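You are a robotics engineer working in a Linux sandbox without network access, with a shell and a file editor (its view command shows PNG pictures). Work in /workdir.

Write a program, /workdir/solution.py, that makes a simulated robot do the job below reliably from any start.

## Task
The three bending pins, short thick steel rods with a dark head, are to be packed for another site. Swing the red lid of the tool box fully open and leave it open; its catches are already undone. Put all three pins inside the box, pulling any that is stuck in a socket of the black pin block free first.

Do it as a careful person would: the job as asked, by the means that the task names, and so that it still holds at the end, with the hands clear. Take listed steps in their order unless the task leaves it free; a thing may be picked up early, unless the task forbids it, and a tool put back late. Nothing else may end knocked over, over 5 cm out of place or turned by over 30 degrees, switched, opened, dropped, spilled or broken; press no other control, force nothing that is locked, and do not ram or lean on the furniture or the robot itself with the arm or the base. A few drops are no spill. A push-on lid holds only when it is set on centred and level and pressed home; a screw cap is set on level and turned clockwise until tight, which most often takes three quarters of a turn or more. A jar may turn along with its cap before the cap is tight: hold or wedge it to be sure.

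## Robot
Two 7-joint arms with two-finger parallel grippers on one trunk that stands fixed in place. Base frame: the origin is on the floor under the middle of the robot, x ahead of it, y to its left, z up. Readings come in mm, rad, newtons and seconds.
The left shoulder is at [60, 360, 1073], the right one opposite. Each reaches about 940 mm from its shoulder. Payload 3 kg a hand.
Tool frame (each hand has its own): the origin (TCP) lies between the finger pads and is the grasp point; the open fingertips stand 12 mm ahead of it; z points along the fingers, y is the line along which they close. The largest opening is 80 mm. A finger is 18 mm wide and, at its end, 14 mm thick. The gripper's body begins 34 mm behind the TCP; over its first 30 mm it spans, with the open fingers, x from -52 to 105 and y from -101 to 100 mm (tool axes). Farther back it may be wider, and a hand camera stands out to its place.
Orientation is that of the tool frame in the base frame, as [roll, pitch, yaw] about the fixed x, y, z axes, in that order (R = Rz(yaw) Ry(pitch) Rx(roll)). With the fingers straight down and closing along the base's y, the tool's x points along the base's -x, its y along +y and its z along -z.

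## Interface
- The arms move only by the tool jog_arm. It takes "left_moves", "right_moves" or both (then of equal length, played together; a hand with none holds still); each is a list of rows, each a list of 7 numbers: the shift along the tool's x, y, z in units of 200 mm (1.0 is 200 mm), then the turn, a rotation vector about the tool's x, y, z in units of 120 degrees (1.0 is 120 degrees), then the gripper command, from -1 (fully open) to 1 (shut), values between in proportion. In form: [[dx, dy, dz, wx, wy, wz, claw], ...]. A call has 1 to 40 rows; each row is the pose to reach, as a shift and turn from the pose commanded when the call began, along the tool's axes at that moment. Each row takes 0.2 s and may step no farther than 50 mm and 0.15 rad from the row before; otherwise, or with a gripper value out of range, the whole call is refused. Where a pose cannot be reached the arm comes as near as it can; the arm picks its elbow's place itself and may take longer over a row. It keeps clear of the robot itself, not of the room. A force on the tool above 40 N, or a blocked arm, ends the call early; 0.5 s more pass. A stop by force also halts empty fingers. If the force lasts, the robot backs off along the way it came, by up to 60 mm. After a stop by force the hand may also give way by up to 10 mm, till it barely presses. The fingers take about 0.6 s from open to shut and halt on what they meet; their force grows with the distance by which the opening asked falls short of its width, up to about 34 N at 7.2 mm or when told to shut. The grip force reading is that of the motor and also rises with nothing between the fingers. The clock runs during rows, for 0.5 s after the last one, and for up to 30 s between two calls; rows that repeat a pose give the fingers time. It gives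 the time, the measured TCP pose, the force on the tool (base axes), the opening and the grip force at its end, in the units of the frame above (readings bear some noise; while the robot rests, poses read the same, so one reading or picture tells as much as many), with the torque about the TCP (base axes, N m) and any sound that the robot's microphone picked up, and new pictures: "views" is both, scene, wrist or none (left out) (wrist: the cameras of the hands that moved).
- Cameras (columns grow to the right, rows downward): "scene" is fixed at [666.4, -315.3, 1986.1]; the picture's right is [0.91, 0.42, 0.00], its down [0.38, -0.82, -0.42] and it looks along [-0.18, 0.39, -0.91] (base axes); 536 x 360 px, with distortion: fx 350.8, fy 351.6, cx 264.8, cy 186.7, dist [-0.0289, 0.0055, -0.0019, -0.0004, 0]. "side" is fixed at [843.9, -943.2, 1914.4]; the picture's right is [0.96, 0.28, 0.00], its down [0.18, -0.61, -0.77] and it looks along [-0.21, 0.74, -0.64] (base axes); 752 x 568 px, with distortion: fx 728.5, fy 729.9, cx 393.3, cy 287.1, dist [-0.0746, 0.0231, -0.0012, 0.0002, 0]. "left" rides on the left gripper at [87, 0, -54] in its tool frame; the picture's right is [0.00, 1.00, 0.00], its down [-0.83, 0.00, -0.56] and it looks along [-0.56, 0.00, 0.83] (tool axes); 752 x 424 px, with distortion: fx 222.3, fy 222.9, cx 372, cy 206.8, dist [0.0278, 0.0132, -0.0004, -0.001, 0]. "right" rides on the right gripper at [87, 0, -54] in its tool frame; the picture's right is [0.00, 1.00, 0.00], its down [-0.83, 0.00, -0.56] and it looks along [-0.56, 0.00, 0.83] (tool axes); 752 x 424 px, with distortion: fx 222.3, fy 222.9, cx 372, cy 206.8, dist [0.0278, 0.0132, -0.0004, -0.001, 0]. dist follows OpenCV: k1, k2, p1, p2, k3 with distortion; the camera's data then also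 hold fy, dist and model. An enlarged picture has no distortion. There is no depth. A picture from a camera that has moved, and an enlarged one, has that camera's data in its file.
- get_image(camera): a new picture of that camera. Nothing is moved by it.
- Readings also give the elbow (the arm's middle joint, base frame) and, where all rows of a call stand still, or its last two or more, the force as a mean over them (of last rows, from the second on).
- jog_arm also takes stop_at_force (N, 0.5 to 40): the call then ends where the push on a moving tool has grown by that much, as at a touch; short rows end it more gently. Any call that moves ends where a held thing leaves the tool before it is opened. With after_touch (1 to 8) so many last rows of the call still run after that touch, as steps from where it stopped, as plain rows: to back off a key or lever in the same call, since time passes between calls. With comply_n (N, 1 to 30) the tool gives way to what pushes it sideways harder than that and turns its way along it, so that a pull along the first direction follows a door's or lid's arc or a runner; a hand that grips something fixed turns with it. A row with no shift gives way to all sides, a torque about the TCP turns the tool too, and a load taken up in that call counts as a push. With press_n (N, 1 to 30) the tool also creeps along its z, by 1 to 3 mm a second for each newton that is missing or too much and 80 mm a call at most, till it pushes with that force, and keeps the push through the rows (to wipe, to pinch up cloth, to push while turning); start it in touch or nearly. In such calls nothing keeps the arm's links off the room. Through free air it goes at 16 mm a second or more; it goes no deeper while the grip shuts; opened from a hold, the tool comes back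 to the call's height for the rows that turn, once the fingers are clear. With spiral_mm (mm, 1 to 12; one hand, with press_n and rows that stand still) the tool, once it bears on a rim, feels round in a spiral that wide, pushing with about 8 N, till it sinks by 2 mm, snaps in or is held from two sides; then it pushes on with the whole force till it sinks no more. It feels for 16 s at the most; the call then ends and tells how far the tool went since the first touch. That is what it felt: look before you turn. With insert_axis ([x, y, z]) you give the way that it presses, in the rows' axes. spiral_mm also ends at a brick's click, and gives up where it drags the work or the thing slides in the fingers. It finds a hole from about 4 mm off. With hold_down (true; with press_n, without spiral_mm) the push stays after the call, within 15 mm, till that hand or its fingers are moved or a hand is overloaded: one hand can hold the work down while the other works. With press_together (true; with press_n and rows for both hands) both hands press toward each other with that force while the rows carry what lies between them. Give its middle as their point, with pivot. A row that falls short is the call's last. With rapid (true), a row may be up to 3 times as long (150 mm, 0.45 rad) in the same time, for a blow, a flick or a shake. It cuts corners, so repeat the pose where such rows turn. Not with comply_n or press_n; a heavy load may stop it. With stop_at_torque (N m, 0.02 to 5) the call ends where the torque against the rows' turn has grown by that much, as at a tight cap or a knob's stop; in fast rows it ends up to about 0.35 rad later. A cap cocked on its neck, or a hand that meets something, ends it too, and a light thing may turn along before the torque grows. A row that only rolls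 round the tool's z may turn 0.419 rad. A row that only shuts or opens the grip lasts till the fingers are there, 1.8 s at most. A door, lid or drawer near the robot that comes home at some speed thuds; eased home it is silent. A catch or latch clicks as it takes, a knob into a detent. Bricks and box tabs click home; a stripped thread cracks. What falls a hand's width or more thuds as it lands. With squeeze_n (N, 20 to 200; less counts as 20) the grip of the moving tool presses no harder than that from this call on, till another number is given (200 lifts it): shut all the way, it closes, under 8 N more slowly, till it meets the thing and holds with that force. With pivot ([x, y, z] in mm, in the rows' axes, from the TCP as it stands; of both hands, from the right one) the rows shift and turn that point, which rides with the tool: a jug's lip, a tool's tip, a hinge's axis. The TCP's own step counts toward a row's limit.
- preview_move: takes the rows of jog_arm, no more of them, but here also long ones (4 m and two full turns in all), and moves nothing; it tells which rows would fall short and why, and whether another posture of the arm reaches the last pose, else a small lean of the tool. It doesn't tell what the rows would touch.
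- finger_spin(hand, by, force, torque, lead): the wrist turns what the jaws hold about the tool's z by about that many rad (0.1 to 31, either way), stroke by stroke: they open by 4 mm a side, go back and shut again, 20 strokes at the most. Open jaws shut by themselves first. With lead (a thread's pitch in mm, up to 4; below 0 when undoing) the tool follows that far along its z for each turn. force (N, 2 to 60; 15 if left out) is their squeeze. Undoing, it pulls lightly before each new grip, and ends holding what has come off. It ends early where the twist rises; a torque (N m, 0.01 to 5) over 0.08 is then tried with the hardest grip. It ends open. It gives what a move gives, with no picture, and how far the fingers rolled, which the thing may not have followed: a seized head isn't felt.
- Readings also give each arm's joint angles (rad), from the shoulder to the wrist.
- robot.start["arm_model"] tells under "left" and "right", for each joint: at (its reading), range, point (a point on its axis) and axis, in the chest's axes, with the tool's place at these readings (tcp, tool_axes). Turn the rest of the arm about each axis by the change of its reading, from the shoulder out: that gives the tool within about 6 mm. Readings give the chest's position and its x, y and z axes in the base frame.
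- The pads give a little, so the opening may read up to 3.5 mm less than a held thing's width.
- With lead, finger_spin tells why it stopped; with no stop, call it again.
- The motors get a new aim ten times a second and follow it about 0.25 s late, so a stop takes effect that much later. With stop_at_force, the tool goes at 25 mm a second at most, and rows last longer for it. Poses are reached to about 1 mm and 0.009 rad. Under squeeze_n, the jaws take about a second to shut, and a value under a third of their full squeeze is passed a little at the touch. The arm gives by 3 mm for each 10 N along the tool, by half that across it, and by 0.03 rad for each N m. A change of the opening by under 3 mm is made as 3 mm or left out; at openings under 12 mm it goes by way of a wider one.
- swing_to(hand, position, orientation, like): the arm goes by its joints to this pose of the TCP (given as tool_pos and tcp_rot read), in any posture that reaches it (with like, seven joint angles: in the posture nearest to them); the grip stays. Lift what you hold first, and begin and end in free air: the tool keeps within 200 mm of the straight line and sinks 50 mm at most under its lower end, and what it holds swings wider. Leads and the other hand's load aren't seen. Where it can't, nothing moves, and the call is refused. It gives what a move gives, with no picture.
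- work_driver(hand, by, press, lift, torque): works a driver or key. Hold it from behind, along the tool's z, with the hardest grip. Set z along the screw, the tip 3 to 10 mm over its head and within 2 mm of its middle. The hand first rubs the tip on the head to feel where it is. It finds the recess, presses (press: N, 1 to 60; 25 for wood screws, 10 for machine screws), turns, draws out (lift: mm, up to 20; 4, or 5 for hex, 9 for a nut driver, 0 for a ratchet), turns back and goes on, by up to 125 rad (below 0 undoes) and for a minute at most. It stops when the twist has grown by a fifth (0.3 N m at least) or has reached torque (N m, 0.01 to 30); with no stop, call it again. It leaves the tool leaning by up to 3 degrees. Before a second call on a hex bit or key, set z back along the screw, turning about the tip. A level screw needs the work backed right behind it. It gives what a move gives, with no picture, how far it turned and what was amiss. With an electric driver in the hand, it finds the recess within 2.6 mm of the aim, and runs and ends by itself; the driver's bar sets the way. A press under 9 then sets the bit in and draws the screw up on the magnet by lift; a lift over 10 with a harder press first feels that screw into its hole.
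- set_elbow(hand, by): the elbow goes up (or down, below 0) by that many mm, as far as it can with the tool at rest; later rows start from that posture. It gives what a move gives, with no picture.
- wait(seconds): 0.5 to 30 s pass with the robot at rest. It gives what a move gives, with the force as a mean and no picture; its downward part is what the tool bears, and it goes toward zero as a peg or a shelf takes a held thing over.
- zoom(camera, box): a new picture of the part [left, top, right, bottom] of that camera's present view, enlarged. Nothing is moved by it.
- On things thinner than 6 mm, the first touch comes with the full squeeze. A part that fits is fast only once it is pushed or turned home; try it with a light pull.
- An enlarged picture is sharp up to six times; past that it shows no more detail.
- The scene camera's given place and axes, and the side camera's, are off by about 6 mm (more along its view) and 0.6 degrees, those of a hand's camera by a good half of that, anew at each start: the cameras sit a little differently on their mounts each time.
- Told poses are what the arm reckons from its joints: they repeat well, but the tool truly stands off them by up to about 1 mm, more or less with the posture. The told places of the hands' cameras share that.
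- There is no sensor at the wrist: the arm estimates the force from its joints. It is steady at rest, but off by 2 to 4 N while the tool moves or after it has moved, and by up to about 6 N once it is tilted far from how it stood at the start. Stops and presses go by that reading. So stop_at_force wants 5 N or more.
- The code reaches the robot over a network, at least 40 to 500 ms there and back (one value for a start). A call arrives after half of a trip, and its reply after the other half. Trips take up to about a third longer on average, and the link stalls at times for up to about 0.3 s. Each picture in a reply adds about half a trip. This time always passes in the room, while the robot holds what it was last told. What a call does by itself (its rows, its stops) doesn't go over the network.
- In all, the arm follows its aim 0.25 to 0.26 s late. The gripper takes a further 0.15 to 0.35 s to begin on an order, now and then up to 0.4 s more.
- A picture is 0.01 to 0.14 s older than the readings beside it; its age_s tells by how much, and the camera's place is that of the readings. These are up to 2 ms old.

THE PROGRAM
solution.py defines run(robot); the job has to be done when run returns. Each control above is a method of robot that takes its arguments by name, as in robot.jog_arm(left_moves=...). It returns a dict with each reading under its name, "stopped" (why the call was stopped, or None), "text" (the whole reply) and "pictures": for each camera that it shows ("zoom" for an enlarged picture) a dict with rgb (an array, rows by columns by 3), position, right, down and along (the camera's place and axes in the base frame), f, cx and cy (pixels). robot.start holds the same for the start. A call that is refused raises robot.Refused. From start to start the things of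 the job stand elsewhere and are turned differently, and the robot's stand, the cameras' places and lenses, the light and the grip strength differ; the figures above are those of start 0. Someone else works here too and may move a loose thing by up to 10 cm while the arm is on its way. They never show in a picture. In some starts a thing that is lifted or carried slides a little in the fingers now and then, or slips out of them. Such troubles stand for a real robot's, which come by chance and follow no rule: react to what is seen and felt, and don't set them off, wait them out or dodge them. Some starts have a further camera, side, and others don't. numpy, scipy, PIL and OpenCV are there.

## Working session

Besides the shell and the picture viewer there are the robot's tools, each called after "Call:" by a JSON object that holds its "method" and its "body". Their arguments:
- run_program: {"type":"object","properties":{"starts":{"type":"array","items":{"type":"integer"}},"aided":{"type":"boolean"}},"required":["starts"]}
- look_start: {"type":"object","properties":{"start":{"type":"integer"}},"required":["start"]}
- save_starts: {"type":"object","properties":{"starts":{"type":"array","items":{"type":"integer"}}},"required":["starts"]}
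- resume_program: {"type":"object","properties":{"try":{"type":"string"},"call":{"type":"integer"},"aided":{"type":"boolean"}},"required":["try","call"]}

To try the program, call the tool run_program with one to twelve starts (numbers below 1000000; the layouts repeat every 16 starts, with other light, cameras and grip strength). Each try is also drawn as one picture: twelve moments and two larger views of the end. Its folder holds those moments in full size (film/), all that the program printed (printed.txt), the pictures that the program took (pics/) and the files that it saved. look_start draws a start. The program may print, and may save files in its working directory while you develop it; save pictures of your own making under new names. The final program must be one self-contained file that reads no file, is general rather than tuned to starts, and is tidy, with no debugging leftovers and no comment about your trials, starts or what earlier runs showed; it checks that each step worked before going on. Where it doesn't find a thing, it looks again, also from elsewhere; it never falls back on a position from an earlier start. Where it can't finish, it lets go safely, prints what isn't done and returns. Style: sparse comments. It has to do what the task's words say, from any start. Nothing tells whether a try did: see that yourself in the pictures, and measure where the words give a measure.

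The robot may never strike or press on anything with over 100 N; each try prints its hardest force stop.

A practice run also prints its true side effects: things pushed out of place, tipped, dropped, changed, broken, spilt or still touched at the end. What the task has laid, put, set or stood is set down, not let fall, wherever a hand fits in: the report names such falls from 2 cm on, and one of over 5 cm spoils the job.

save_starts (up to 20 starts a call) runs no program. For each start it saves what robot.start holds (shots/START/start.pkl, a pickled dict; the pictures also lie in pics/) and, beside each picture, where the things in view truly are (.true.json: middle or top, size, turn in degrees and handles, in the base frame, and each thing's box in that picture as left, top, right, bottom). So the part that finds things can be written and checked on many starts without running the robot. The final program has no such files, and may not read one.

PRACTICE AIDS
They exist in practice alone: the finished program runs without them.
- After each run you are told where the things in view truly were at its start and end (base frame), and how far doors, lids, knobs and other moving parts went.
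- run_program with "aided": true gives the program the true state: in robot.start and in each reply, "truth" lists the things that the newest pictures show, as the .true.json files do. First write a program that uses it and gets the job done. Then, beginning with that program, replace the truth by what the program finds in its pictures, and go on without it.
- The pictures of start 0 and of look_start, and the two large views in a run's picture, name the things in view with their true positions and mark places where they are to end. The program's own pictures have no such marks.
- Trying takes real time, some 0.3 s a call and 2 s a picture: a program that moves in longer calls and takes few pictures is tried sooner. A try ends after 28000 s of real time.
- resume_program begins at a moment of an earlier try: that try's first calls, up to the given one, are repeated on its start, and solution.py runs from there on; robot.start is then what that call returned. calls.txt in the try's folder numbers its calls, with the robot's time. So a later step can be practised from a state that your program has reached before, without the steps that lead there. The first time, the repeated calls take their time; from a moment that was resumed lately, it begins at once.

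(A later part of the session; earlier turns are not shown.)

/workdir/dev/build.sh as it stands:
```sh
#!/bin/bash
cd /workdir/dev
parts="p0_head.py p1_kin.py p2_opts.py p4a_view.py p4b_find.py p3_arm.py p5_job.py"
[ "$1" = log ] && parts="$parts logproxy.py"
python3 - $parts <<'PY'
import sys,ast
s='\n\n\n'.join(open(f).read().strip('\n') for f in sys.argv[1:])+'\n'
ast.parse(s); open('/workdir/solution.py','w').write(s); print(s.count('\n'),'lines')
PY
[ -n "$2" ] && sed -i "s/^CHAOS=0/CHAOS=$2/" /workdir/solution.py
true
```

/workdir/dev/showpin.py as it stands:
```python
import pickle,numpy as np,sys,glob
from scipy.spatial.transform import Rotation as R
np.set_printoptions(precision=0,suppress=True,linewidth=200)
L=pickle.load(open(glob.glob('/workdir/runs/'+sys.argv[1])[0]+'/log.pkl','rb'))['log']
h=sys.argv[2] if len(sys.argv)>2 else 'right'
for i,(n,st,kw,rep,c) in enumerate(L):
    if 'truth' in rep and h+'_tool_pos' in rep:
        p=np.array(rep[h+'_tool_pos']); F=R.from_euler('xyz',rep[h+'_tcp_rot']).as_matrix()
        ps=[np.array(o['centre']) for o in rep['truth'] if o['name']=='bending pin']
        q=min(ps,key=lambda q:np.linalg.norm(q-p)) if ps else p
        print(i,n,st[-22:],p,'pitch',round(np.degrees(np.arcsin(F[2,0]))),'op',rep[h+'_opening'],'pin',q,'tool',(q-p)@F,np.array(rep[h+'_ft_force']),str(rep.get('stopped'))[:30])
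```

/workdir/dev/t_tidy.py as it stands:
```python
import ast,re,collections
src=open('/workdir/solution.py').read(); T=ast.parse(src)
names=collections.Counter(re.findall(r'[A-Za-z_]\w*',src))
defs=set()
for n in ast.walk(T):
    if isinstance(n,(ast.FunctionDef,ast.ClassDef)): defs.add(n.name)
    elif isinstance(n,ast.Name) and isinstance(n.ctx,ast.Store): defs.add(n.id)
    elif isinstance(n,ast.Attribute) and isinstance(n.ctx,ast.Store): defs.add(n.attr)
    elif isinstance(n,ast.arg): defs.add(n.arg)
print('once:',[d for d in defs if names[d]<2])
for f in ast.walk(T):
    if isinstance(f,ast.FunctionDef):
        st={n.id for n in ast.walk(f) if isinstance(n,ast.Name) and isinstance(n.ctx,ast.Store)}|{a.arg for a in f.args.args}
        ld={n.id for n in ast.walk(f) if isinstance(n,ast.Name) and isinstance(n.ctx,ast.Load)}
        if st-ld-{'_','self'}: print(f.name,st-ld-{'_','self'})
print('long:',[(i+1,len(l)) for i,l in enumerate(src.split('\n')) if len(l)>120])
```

```bash
cd /workdir/dev && python3 events.py '047_*' | cut -c1-150; python3 showpin.py '047_*' right | grep -v "op 80\|op 79" | head -24 | cut -c1-160
```

```text
047_start213 cpu 84 max 18
   3 l take_stock [(471, 209, 915), (570, -317, 910), (690, 28, 957)]
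   79 l lay [(471, 209, 915), (532, 230, 1112), (570, -317, 910)]
   83 l lay [(471, 209, 915), (532, 226, 915), (570, -317, 910)]
   95 r fetch_pin/pick/pull_free LOST [ 570. -311.  914.] -> [ 570. -311.  940.] [-2. -0. -0.] stopped in row 6 (right hand): the held thing left the 
   126 l fetch_pin/pick/pull_free LOST [ 571. -310.  922.] -> [ 570. -311.  960.] [-1.  1. -1.] stopped in row 8 (left hand): the held thing left the 
   133 l take_stock [(471, 209, 915), (532, 226, 915), (547, -314, 911)]
   153 r lay [(471, 209, 915), (532, 226, 915), (601, 222, 1103)]
   157 r lay [(471, 209, 915), (532, 226, 915), (602, 222, 915)]
0 start  [ 281. -470. 1380.] pitch 0 op 0.0 pin [ 570. -317.  910.] tool [153. 289. 469.] [-0.  0. -0.] None
1 swing_to _box/look/travel/swing [ 281. -469. 1380.] pitch 0 op 0.0 pin [ 570. -317.  910.] tool [153. 289. 469.] [-0. -1. -0.] None
2 swing_to _box/look/travel/swing [ 281. -469. 1380.] pitch 0 op 0.0 pin [ 570. -317.  910.] tool [153. 289. 469.] [-1.  0. -0.] None
4 swing_to ench/look/travel/swing [ 281. -469. 1380.] pitch 0 op 0.0 pin [ 570. -317.  910.] tool [153. 289. 469.] [-1.  0. -0.] None
6 swing_to _box/look/travel/swing [ 281. -470. 1380.] pitch 0 op 0.0 pin [ 570. -317.  910.] tool [153. 289. 469.] [-2. -1. -0.] None
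8 swing_to ench/look/travel/swing [ 281. -470. 1380.] pitch 0 op 0.0 pin [ 570. -317.  910.] tool [153. 289. 469.] [-2. -0. -0.] None
10 swing_to _box/look/travel/swing [ 281. -470. 1380.] pitch 0 op 0.0 pin [ 570. -317.  910.] tool [153. 289. 469.] [-1. -0. -1.] None
12 swing_to look/park/travel/swing [ 281. -470. 1380.] pitch 0 op 0.0 pin [ 570. -317.  910.] tool [153. 289. 469.] [-2.  1.  0.] None
13 swing_to look/park/travel/swing [ 281. -469. 1380.] pitch 0 op 0.0 pin [ 570. -317.  910.] tool [152. 289. 469.] [-1.  1. -0.] None
14 swing_to ench/look/travel/swing [ 387. -504. 1321.] pitch 0 op 0.0 pin [ 570. -317.  910.] tool [  0. 257. 414.] [-0. -0. -1.] None
15 swing_to ench/look/travel/swing [ 478. -520. 1242.] pitch 0 op 0.0 pin [ 570. -317.  910.] tool [-92. 204. 331.] [-1. -1. -0.] None
89 jog_arm n/pick/set_fingers/jog [ 568. -311. 1024.] pitch 0 op 42.0 pin [ 570. -317.  910.] tool [  6.  -2. 114.] [-2. -0. -1.] None
91 jog_arm tep/fetch_pin/pick/jog [ 570. -311.  959.] pitch 0 op 42.0 pin [ 570. -317.  910.] tool [ 6.  0. 49.] [-1. -0. -0.] None
93 jog_arm tep/fetch_pin/pick/jog [ 570. -311.  914.] pitch 0 op 42.0 pin [ 570. -317.  910.] tool [6. 0. 4.] [-1. -0. -1.] None
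94 jog_arm n/pick/set_fingers/jog [ 570. -311.  914.] pitch 0 op 18.3 pin [ 570. -317.  910.] tool [6. 0. 4.] [-1. -0. -1.] None
95 jog_arm pin/pick/pull_free/jog [ 570. -311.  940.] pitch 0 op 0.0 pin [ 570. -317.  910.] tool [ 6.  0. 30.] [-2. -0. -0.] stopped in row 6 (right hand):
96 jog_arm n/pick/set_fingers/jog [ 570. -311.  940.] pitch 0 op 42.3 pin [ 570. -317.  910.] tool [ 6.  0. 30.] [-2. -1. -1.] None
97 jog_arm tep/fetch_pin/pick/jog [ 571. -311. 1024.] pitch 0 op 42.3 pin [ 570. -317.  910.] tool [  6.   1. 114.] [-1.  0. -1.] None
98 swing_to look/park/travel/swing [ 481. -438. 1228.] pitch 0 op 42.3 pin [ 570. -317.  910.] tool [-148.  -34.  317.] [-2.  0. -1.] None
99 swing_to look/park/travel/swing [ 281. -470. 1379.] pitch 0 op 42.3 pin [ 570. -317.  910.] tool [-313.  -98.  468.] [-1.  0. -0.] None
100 swing_to _box/look/travel/swing [ 281. -470. 1379.] pitch 0 op 42.3 pin [ 570. -317.  910.] tool [-313.  -97.  469.] [-1.  0. -1.] None
101 swing_to _box/look/travel/swing [ 281. -470. 1379.] pitch 0 op 42.3 pin [ 570. -317.  910.] tool [-313.  -97.  469.] [-1. -0. -0.] None
102 swing_to _box/look/travel/swing [ 281. -470. 1379.] pitch 0 op 42.3 pin [ 570. -317.  910.] tool [-313.  -97.  469.] [-1.  0. -1.] None
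103 jog_arm x/look/set_fingers/jog [ 281. -470. 1379.] pitch 0 op 42.3 pin [ 570. -317.  910.] tool [-313.  -97.  469.] [-1.  0. -1.] None
```

```bash
cd /workdir/dev && (timeout 560 python3 mockrun.py 0 1 2 3 4 5 6 7 > /tmp/mk1.txt 2>&1 &) ; timeout 560 python3 mockrun.py 8 9 10 11 12 13 14 15 > /tmp/mk2.txt 2>&1; sleep 10; cat /tmp/mk1.txt /tmp/mk2.txt
```

```text
0 3 204s cpu26 lidr[40 60 -1]g14 |r(0,64)g14 box(-76)g12 |r(65,87)g14 box(-28)g10 |r(70,106)g5 box(20)g9 # dish12@fetch_pin edge155(0.00) top260
1 3 203s cpu39 |r(65,87)g14 relay(620,-270)g14 lidr[30 30  1]g14 |r(65,87)g14 box(76)g10 |r(0,64)g14 box(28)g12 |r(0,64)g14 box(-20)g12 # dish12@fetch_pin stand21@fetch_pin edge134(0.00) top230
2 3 194s cpu24 lidr[30 45  1]g14 |r(65,87)g14 box(76)g10 |r(0,64)g14 box(28)g12 |r(65,87)g14 box(-20)g10 # dish12@fetch_pin edge99(0.00) top303
3 3 290s cpu35 lidl[30 30  1]g14 |l(-12,64)g14 box(76)g12 |r(65,87)g14 relay(580,-210)g14 |l(15,64)g14 box(4)g11 |r(65,87)g14 relay(580,-210)g14 |l(15,64)g14 box(-52)g11 # dish27@lay edge117(0.00) top429
4 3 197s cpu21 lidl[22  0  1]g14 |r(65,87)g14 box(-68)g10 |r(65,87)g14 box(-20)g9 |r(0,64)g14 box(28)g12 # dish12@fetch_pin edge167(0.00) top233
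5 3 186s cpu14 lidl[30  0  1]g14 |r(65,87)g14 box(-94)g12 |r(65,87)g14 box(-38)g12 |r(0,64)g14 box(28)g12 # dish19@fetch_pin edge151(0.00) top226
6 3 290s cpu26 lidl[30 15  1]g14 |l(30,55)g9 box(75)g14 |r(65,87)g14 relay(580,-170)g14 |l(0,64)g13 box(-12)g12 |r(65,87)g14 relay(580,-170)g14 |l(0,64)g14 box(-68)g12 #  edge105(0.00) top442
7 3 231s cpu25 lidl[30  0  1]g14 shiftlg14 lidl[30  0  1]g14 |l(65,87)g14 box(-68)g10 |r(65,87)g14 box(-2)g12 |l(30,64)g14 box(58)g14 #  edge167(0.00) top231
8 3 243s cpu42 lidl[40  0 -1]g14 |r(65,87)g14 box(68)g10 |l(-12,55)g14 box(20)g12 |r(65,87)g14 relay(580,-150)g14 |l(0,55)g14 box(-28)g12 # vice10@open_lid edge93(0.00) top440
9 3 177s cpu27 lidl[30 15  1]g14 |r(65,87)g14 box(76)g10 |r(65,87)g14 box(28)g10 |r(0,64)g14 box(-20)g12 # dish12@fetch_pin edge167(0.00) top228
10 3 198s cpu31 lidl[40  0 -1]g14 |r(65,87)g14 box(66)g12 |l(-12,55)g14 box(-4)g12 |l(45,87)g10 box(-74)g8 # vice-2@open_lid jaws18@open_lid edge119(0.00) top446
11 3 183s cpu25 lidr[30 30  1]g14 |r(65,87)g14 box(76)g10 |r(0,64)g14 box(28)g12 |r(55,87)g14 box(-20)g11 # dish12@fetch_pin edge110(0.00) top227
12 3 178s cpu27 lidl[22 15  1]g14 |l(65,87)g14 box(76)g10 |l(55,87)g14 box(28)g11 |l(-12,64)g14 box(-20)g12 #  edge167(0.00) top222
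13 3 250s cpu20 lidl[40 15 -1]g14 |r(65,87)g14 box(66)g12 |r(0,55)g14 box(4)g12 |r(55,87)g14 relay(540,-210)g14 |l(0,64)g14 box(-44)g12 # dish12@fetch_pin edge62(0.00) top456
14 3 200s cpu24 lidl[30 30  1]g14 |l(65,87)g14 box(76)g10 |l(45,87)g14 box(6)g8 |l(-12,55)g14 box(-60)g12 # vice29@open_lid edge163(0.00) top452
15 3 185s cpu17 lidr[30 30  1]g14 |r(0,64)g14 box(76)g12 |r(65,87)g14 box(28)g10 |r(55,87)g14 box(-20)g11 # dish19@fetch_pin edge116(0.00) top332
```

```bash
cd /workdir/dev && cat m1.txt | cut -c1-220; cat mock.py
```

```text
036_start1210 118 3 0.47 [-29. -20.  24.] 120 14 | [([-49, 55, 11], -93, 1), ([-74, 46, 11], -92, 1)]   8.1s
036_start1210 143 3 1.18 [-76.  47.  11.] 92 0 | [([-51, 47, 11], -89, 1), ([-76, 46, 11], -90, 1)]   7.7s
036_start1232 79 3 0.35 [-12.   1.  73.] -178 -72 | [([30, -24, 37], -138, 30)]   6.9s
036_start1232 112 3 0.31 [10. 20. 47.] 27 14 | [([30, -24, 37], -138, 30)]   7.1s
036_start1232 140 3 0.92 [ 38. -24.  37.] 2 29 | [([34, -23, 36], -134, 28)]   7.3s
036_start1232 164 3 0.64 [ 37. -26.  39.] 3 31 | [([34, -23, 36], -134, 28)]   7.4s
036_start1232 198 2 0.96 [ 37. -24.  38.] 3 30 | [([-56, 24, 57], 155, 90), ([34, -23, 36], -134, 28)]   5.4s
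026_start1140 56 3 1.04 [-37.  37.  37.] 157 29 | [([-33, 36, 36], -20, 28)]   10.1s
026_start1140 67 3 0.96 [-31.  35.  35.] 160 17 | [([-33, 36, 36], -20, 28)]   9.5s
026_start1140 76 3 0.90 [-35.  33.  35.] 153 21 | [([-33, 36, 36], -20, 28)]   10.0s
026_start1140 107 3 1.07 [-32.  36.  39.] 161 24 | [([-33, 36, 36], -20, 28)]   9.1s
026_start1140 115 3 0.98 [-34.  36.  35.] 158 22 | [([-33, 36, 36], -20, 28)]   9.5s
026_start1140 145 3 1.26 [-33.  36.  34.] 158 25 | [([-33, 36, 36], -20, 28)]   8.5s
026_start1140 155 3 1.08 [-31.  36.  40.] 161 24 | [([-33, 36, 36], -20, 28)]   8.3s
026_start1140 163 3 0.99 [-33.  36.  34.] 157 22 | [([-33, 36, 36], -20, 28)]   7.1s
026_start1140 195 3 1.23 [-34.  36.  38.] 157 28 | [([-33, 36, 36], -20, 28)]   7.6s
026_start1136 10 2 0.44 [40. 22. 30.] 8 -10 | []   6.2s
026_start1136 77 2 0.40 [ -29. -203.   59.] -7 49 | []   6.3s
026_start1136 95 3 0.64 [-6. 37. 41.] 74 34 | [([-12, 53, 90], 92, 55)]   8.6s
026_start1136 116 3 0.78 [-2. 33. 53.] 54 13 | [([-12, 53, 90], 92, 55)]   8.8s
026_start1136 124 3 0.71 [-8. 24. 55.] 41 9 | [([-12, 53, 90], 92, 55)]   9.0s
import pickle,json,time,sys
np.set_printoptions(precision=2,suppress=True,linewidth=160)
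def tag():
    f=sys._getframe(); n=[]
    while f: n+=[f.f_code.co_name]*(f.f_code.co_name!='g'); f=f.f_back
    return (n[n.index('next_step')-1] if 'next_step' in n else 'end')+('~' if 'travel' in n else '')
class Mock:
    class Refused(Exception): pass
    def __init__(s,i,box=None):
        s.start=st=pickle.load(open(f'/workdir/shots/{i}/start.pkl','rb'))
        T=sum([json.load(open(f'/workdir/shots/{i}/pics/000_{c}.true.json'))['things'] for c in('scene','right','left')],[])
        b=[o for o in T if o['name']=='tool box'][0]; yaw=(b['yaw']-90)*DEG; s.box=box or Box(np.array([*b['centre'][:2],900.])-3*heading(yaw),yaw)
        cs=sorted({tuple(o['centre']) for o in T if o['name']=='bending pin'},key=lambda c:c[1])
        s.pins=[Pin(np.array(c)+Z*57.5,-Z) if c[2]>940 else Pin(np.array(c)-Y*57.5,Y) for c in cs]
        s.block=Block(np.array([*np.mean([p.top for p in s.pins if p.upright],0)[:2],900]),np.pi/2); k=s.block.origin
        s.clutter={n:solid(k+c,h) for n,c,h in(('jug',[154,215,0],[60,60,150]),('oil',[174,376,0],[32,58,250]),('spray',[160,561,0],[42,45,255]),('vbase',[-310,648,0],[112,93,40]),('vice',[-320,640,0],[100,45,112]),('jaws',[-343,640,0],[35,76,124]),('dish',[-220,-280,0],[68,75,42]),('stand',[0,-260,0],[15,15,158]))}
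        s.ch={h:Chain(st,h) for h in('left','right')}; s.q={h:s.ch[h].rest.copy() for h in s.ch}; s.op={h:80. for h in s.ch}; s.held={h:None for h in s.ch}
        s.t=0; s.n=0; st.update(s.reply()); s.trace=[]; s.slip=None
    def pose(s,h): p,R=s.ch[h].forward(s.q[h]); return p[0],R[0]
    def reply(s):
        r={'stopped':None,'text':'','clock':s.t}; s.n+=1
        for h in s.ch:
            p,R=s.pose(h); r.update({h+'_tool_pos':p,h+'_tcp_rot':Rotation.from_matrix(R).as_euler('xyz'),h+'_joint angles':s.q[h],h+'_opening':s.op[h],h+'_ft_force':[0,0,0]})
        return r
    def get_image(s,camera): return {'pictures':{camera:None}}
    def swing_to(s,hand,position,orientation,like):
        for q in np.linspace(s.q[hand],like,7): s.trace.append((hand,q,s.held[hand] not in(None,'lid','wall'),s.op[hand],tag()))
        s.q[hand]=np.array(like); s.t+=2.2; return s.reply()
    def jog_arm(s,**kw):
        h='left' if 'left_moves' in kw else 'right'; rows=np.array(kw[h+'_moves']); p0,R0=s.pose(h); assert 0<len(rows)<=40
        for r in rows:
            s.q[h]=s.ch[h].solve(s.q[h][None],p0+R0@r[:3]*200,R0@turn(r[3:6],120*DEG),4)[0][0]; s.t+=.3; s.trace.append((h,s.q[h],False,s.op[h],tag()))
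        p,R=s.pose(h); want=(1-rows[-1,6])*40
        if want<5 and s.held[h] is None:
            s.op[h]=0
            if np.linalg.norm(p-s.box.on_lid(TAB))<15: s.held[h]='lid'; s.op[h]=70
            if abs(s.box.local(p)[0]-101)<5 and abs(s.box.local(p)[2]-112)<5: s.held[h]='wall'; s.op[h]=3; s.p0=p
            for q in s.pins:
                if distance_to(p[None],q.solids())[0]<2: s.held[h]=(q,(q.top-p)@R,q.way@R); s.op[h]=19+6*(np.linalg.norm(q.top-p)<15); s.pins=[x for x in s.pins if x is not q]; break
        elif want>=5:
            if s.held[h]=='lid':
                s.box=replace(s.box,lid=LID_OPEN if p[2]>1200 else 0)
                if distance_to(s.box.on_lid(np.array([[-104,y,176] for y in range(-190,191,10)])),[s.clutter['jaws']]).min()<0: s.box=Box(s.box.origin+[-12,8,0],s.box.yaw,91*DEG)
            elif s.held[h]=='wall': s.box=s.box.moved(p-s.p0,np.zeros(3))
            elif s.held[h]:
                q,t,w=s.held[h]; d=np.linalg.norm(t); way=unit((R@w)*[1,1,0]); s.pins.append(Pin(p-way*d-Z*3,way))
            s.held[h]=None; s.op[h]=want
        return s.reply()
    def near(s):
        out={}
        for h in s.ch:
            Q=np.array([t[1] for t in s.trace if t[0]==h]); c,r=s.ch[h].spheres(Q,s.ch[h].hand_spheres(50)[0]); r=r.copy(); r[:len(s.ch[h].arm_spheres[0])]-=12
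            tags=[t[4] for t in s.trace if t[0]==h]
            for n,o in s.clutter.items(): d=(distance_to(c,[o])-r).min(1); out[n]=min(out.get(n,(999,'')),(d.min(),tags[d.argmin()]))
        P=np.array([s.ch[h].forward(q)[0][0] for h,q,held,op,_ in s.trace if held]).reshape(-1,3); P=P[~s.box.covers(P)]
        return ' '.join(f'{n}{v:.0f}@{t}' for n,(v,t) in out.items() if v<30)+(f' edge{(P[:,0]-s.block.origin[0]+345).min():.0f}({((P[:,0]-s.block.origin[0]+345)<30).mean():.2f}) top{P[:,2].max()-900:.0f}' if len(P) else '')
class HandCamera:
    def __init__(s,p): pass
    def view(s,*a): return 'view'
def fit(views,thing,*a,**k): return M.box,1.
def spot_box(*a): return M.box
refind_box=spot_box
def spot_block(*a): return M.block
def standing_pins(*a): return [p for p in M.pins if p.upright]
def lying_pins(*a): return [p for p in M.pins if not p.upright and not M.box.covers(p.middle)]
def packed_pins(*a): return [p for p in M.pins if M.box.covers(p.middle)]
def refind_pin(view,pin,*a): return min([p for p in M.pins if np.linalg.norm(p.middle-pin.middle)<150],key=lambda p:np.linalg.norm(p.middle-pin.middle),default=None)
class Worktop(Worktop):
    def __init__(s,*a):
        k=M.block.origin; s.edge=k[0]-348; g=k+np.array([[x,y,0] for x in range(-258,100,30) for y in range(-290,600,30)])
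        s.spots=g[distance_to(g+Z*5,list(M.clutter.values()))>75]
        x,y=np.meshgrid(np.arange(250,1051,3.),np.arange(-750,751,3.),indexing='ij'); P=np.stack([x,y,0*x+905],-1); s.corner=P[0,0]-Z*5
        s.to_clutter=np.maximum(distance_to(P,list(M.clutter.values())),0)
```

```bash
cd /workdir/dev && ls ../runs/046_start234/film; python3 showlog.py ../runs/046_start234 | grep -n "open_lid" | cut -c1-150; python3 showpin.py '046_start234' left | grep "lid" | cut -c1-100
```

```text
00_0s.png
01_17s.png
02_31s.png
03_54s.png
04_69s.png
05_89s.png
06_105s.png
07_134s.png
08_151s.png
09_182s.png
10_203s.png
11_227s.png
12:11 25.4 swin r attempt/next_step/open_lid/park/travel cpu6.0 p[ 463 -335 1336] F[0 0 0] op79.9 dq0.00
13:12 27.0 swin r attempt/next_step/open_lid/park/travel cpu0.0 p[ 280 -470 1380] F[ 1  0 -1] op79.9 dq0.01
14:13 30.0 swin l attempt/next_step/open_lid/travel cpu0.9 p[ 431  409 1251] F[2 1 1] op79.9 dq0.02
15:14 31.4 swin l attempt/next_step/open_lid/travel cpu0.0 p[ 504  400 1102] F[ 2 -1  2] op79.9 dq0.01
16:15  get_ l attempt/next_step/open_lid/reach_for_tab cpu0.0 [[748, -180, 965], [748, -80, 965], [570, -267, 910]]
17:16 33.3 jog_ l attempt/next_step/open_lid/reach_for_tab cpu0.1 p[ 512  383 1078] F[ 2 -1  0] op79.9 n3
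18:17  get_ l attempt/next_step/open_lid/reach_for_tab cpu0.0 [[748, -180, 965], [748, -80, 965], [570, -267, 910]]
19:18 36.4 jog_ l attempt/next_step/open_lid/reach_for_tab cpu0.1 p[ 528  348 1033] F[ 1 -2  0] op79.9 n8
20:19 38.4 jog_ l attempt/next_step/open_lid/set_fingers cpu0.0 p[ 528  348 1033] F[ 2 -1  0] op69.9 n5
21:20 42.2 jog_ l attempt/next_step/open_lid/swing_lid cpu0.0 p[ 535  332 1112] F[ 0 -1  0] op69.9 n7
22:21 46.0 jog_ l attempt/next_step/open_lid/swing_lid cpu0.0 p[ 553  292 1181] F[-1  0  1] op69.9 n7
23:22 49.9 jog_ l attempt/next_step/open_lid/swing_lid cpu0.0 p[ 580  232 1230] F[-1  0  1] op69.9 n7
24:23 53.7 jog_ l attempt/next_step/open_lid/swing_lid cpu0.0 p[ 613  160 1252] F[2 0 2] op69.9 n7
25:24 57.6 jog_ l attempt/next_step/open_lid/swing_lid cpu0.0 p[ 646   85 1244] F[ 0 -2  2] op69.9 n7
26:25 59.3 jog_ l attempt/next_step/open_lid/set_fingers cpu0.0 p[ 647   85 1243] F[4 0 0] op79.9 n5
27:26 60.3 jog_ l attempt/next_step/open_lid cpu0.0 p[ 647   86 1283] F[ 1 -1  0] op79.9 n2
11 swing_to _lid/park/travel/swing [ 281.  469. 1380.] pitch 0 op 79.9 pin [748. -80. 965.] tool [-7
12 swing_to _lid/park/travel/swing [ 281.  469. 1380.] pitch 0 op 79.9 pin [748. -80. 965.] tool [-7
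13 swing_to /open_lid/travel/swing [ 431.  409. 1251.] pitch -23 op 79.9 pin [748. -80. 965.] tool [
14 swing_to /open_lid/travel/swing [ 504.  400. 1102.] pitch -40 op 79.9 pin [748. -80. 965.] tool [
16 jog_arm _lid/reach_for_tab/jog [ 512.  383. 1078.] pitch -40 op 79.9 pin [748. -80. 965.] tool [-
18 jog_arm _lid/reach_for_tab/jog [ 528.  348. 1033.] pitch -40 op 79.9 pin [748. -80. 965.] tool [-
19 jog_arm en_lid/set_fingers/jog [ 528.  348. 1033.] pitch -40 op 69.9 pin [748. -80. 965.] tool [-
20 jog_arm open_lid/swing_lid/jog [ 535.  332. 1112.] pitch -32 op 69.9 pin [748. -80. 965.] tool [-
21 jog_arm open_lid/swing_lid/jog [ 553.  292. 1181.] pitch -24 op 69.9 pin [748. -80. 965.] tool [-
22 jog_arm open_lid/swing_lid/jog [ 580.  232. 1230.] pitch -16 op 69.9 pin [748. -80. 965.] tool [-
23 jog_arm open_lid/swing_lid/jog [ 613.  160. 1252.] pitch -8 op 69.9 pin [748. -80. 965.] tool [-2
24 jog_arm open_lid/swing_lid/jog [ 646.   85. 1244.] pitch 0 op 69.9 pin [748. -80. 965.] tool [-19
25 jog_arm en_lid/set_fingers/jog [ 647.   85. 1243.] pitch 0 op 79.9 pin [748. -80. 965.] tool [-19
26 jog_arm next_step/open_lid/jog [ 647.   86. 1283.] pitch 0 op 79.9 pin [748. -80. 965.] tool [-19
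```

```bash
cd /workdir/dev && ./build.sh final && python3 t_tidy.py; cp ../solution.py final_048.py; wc ../solution.py; diff final_040.py final_048.py
```

```text
1740 lines
once: ['run']
long: []
 1740  9921 81648 ../solution.py
187c187
<         return Pin(self.middle + shift - way * PIN_LENGTH / 2, way)
---
>         return Pin(self.middle + shift - way * PIN_LENGTH / 2, way, self.stray)
191,194c191
<         if self.upright:
<             yield "dark", view.outline(rod(self.at(78), self.at(PIN_LENGTH), SOCKET_RADIUS), 4)
<         else:
<             # The shaft's flanks mirror the wood, so only a narrower band looks like steel.
---
>         if not self.upright:  # the shaft's flanks mirror the wood, so only a narrower band looks like steel
195a193,194
>         elif not self.stray:
>             yield "dark", view.outline(rod(self.at(78), self.at(PIN_LENGTH), SOCKET_RADIUS), 4)
509c508
<     cost = abs(slope / DEG) * 0.15 + abs(roll) * 0.7 + ((reach - 64) / 9) ** 2
---
>     cost = abs(slope / DEG) * 0.15 + abs(roll) * 0.7 + ((reach - (60 if head_first else 64)) / 7) ** 2
558c557
< def box_options(box, grip, taken, shoulder):
---
> def box_options(box, grip, taken, tried, shoulder):
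568c567,568
<             cost = (84 - y * near) * 0.06 + abs(roll) * 0.5 + abs(skew) * 0.3 + 3 * crowding(laid, taken)
---
>             cost = ((84 - y * near) * 0.06 + abs(roll) * 0.5 + abs(skew) * 0.3
>                     + 3 * crowding(laid, taken) + 0.5 * crowding(laid, tried))
805a806,807
> HEAD_PATTERN = [("dark", 1, -8, 8, 0, 8), ("dark", -0.5, -26, 26, 19, 26),
>                 ("dark", -0.25, 19, 26, 0, 26), ("dark", -0.25, -26, -19, 0, 26)]
918a921,933
> def pin_on_end(views, screens, bench):
>     """A pin that stands free on the bench, or None. Its head is a dark spot, and its shaft mirrors the wood."""
>     top = TopView(views, BENCH_MIDDLE + Z * (bench + PIN_LENGTH - HEAD_LENGTH / 2), BENCH_HALF, screens)
>     found = []
>     for score, place, _ in top.search(HEAD_PATTERN, [0.0], 10, 30):
>         pin, share = fit(views, Pin(place + Z * HEAD_LENGTH / 2, -Z, stray=True), 6, turns=(), screens=screens)
>         shaft = mean_look(views, "wood", rod(pin.at(60), pin.at(PIN_LENGTH - 10), 4), screens)
>         if len(shaft) > 2 and np.median(shaft) > 0.6 and is_standing(views, pin, screens):
>             found.append((pin, score + share))
>     pin, score = best_fit(found)
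>     return pin if score > 1.35 else None
> 
> 
1013,1014c1028,1030
<         found, share = fit([view], Socketed(pin, block), 10, turns=(), screens=screens)
<         return found.pin if share > 0.3 and is_standing([view], found.pin, screens) else None
---
>         found, share = fit([view], pin if pin.stray else Socketed(pin, block), 10, turns=(), screens=screens)
>         found = found if pin.stray else found.pin
>         return found if share > 0.3 and is_standing([view], found, screens) else None
1354a1371,1372
>         while self.pins_missing and (pin := pin_on_end(views, self.screens(), self.bench)):
>             self.loose.append(pin)
1371,1374c1389
<         while len(views) > 1 and self.pins_missing:
<             screens = self.box.screens() + [part for pin in self.loose for part in pin.solids()]
<             if not (pin := stray_pin(views, screens, self.block)):
<                 break
---
>         while len(views) > 1 and self.pins_missing and (pin := stray_pin(views, self.screens(), self.block)):
1376a1392,1394
>     def screens(self):
>         return self.box.screens() + [part for pin in self.loose for part in pin.solids()]
> 
1498c1516
<         options = box_options(self.box, grip, self.packed + self.failed_lays, arm.chain.point[0])
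---
>         options = box_options(self.box, grip, self.packed, self.failed_lays, arm.chain.point[0])
1549c1567
<                 picks += [(plan.score - 80 * self.failures(pin.middle, [arm]), plan.note, pin)
---
>                 picks += [(plan.score - 20 * self.failures(pin.middle, [arm]) ** 2, plan.note, pin)
1638c1656
<             if arm.grip and not down and not arm.is_at(plan.poses[-1], 16, 0.3):
---
>             if arm.grip and not down and not arm.is_at(plan.poses[-1], 20, 0.3):
```

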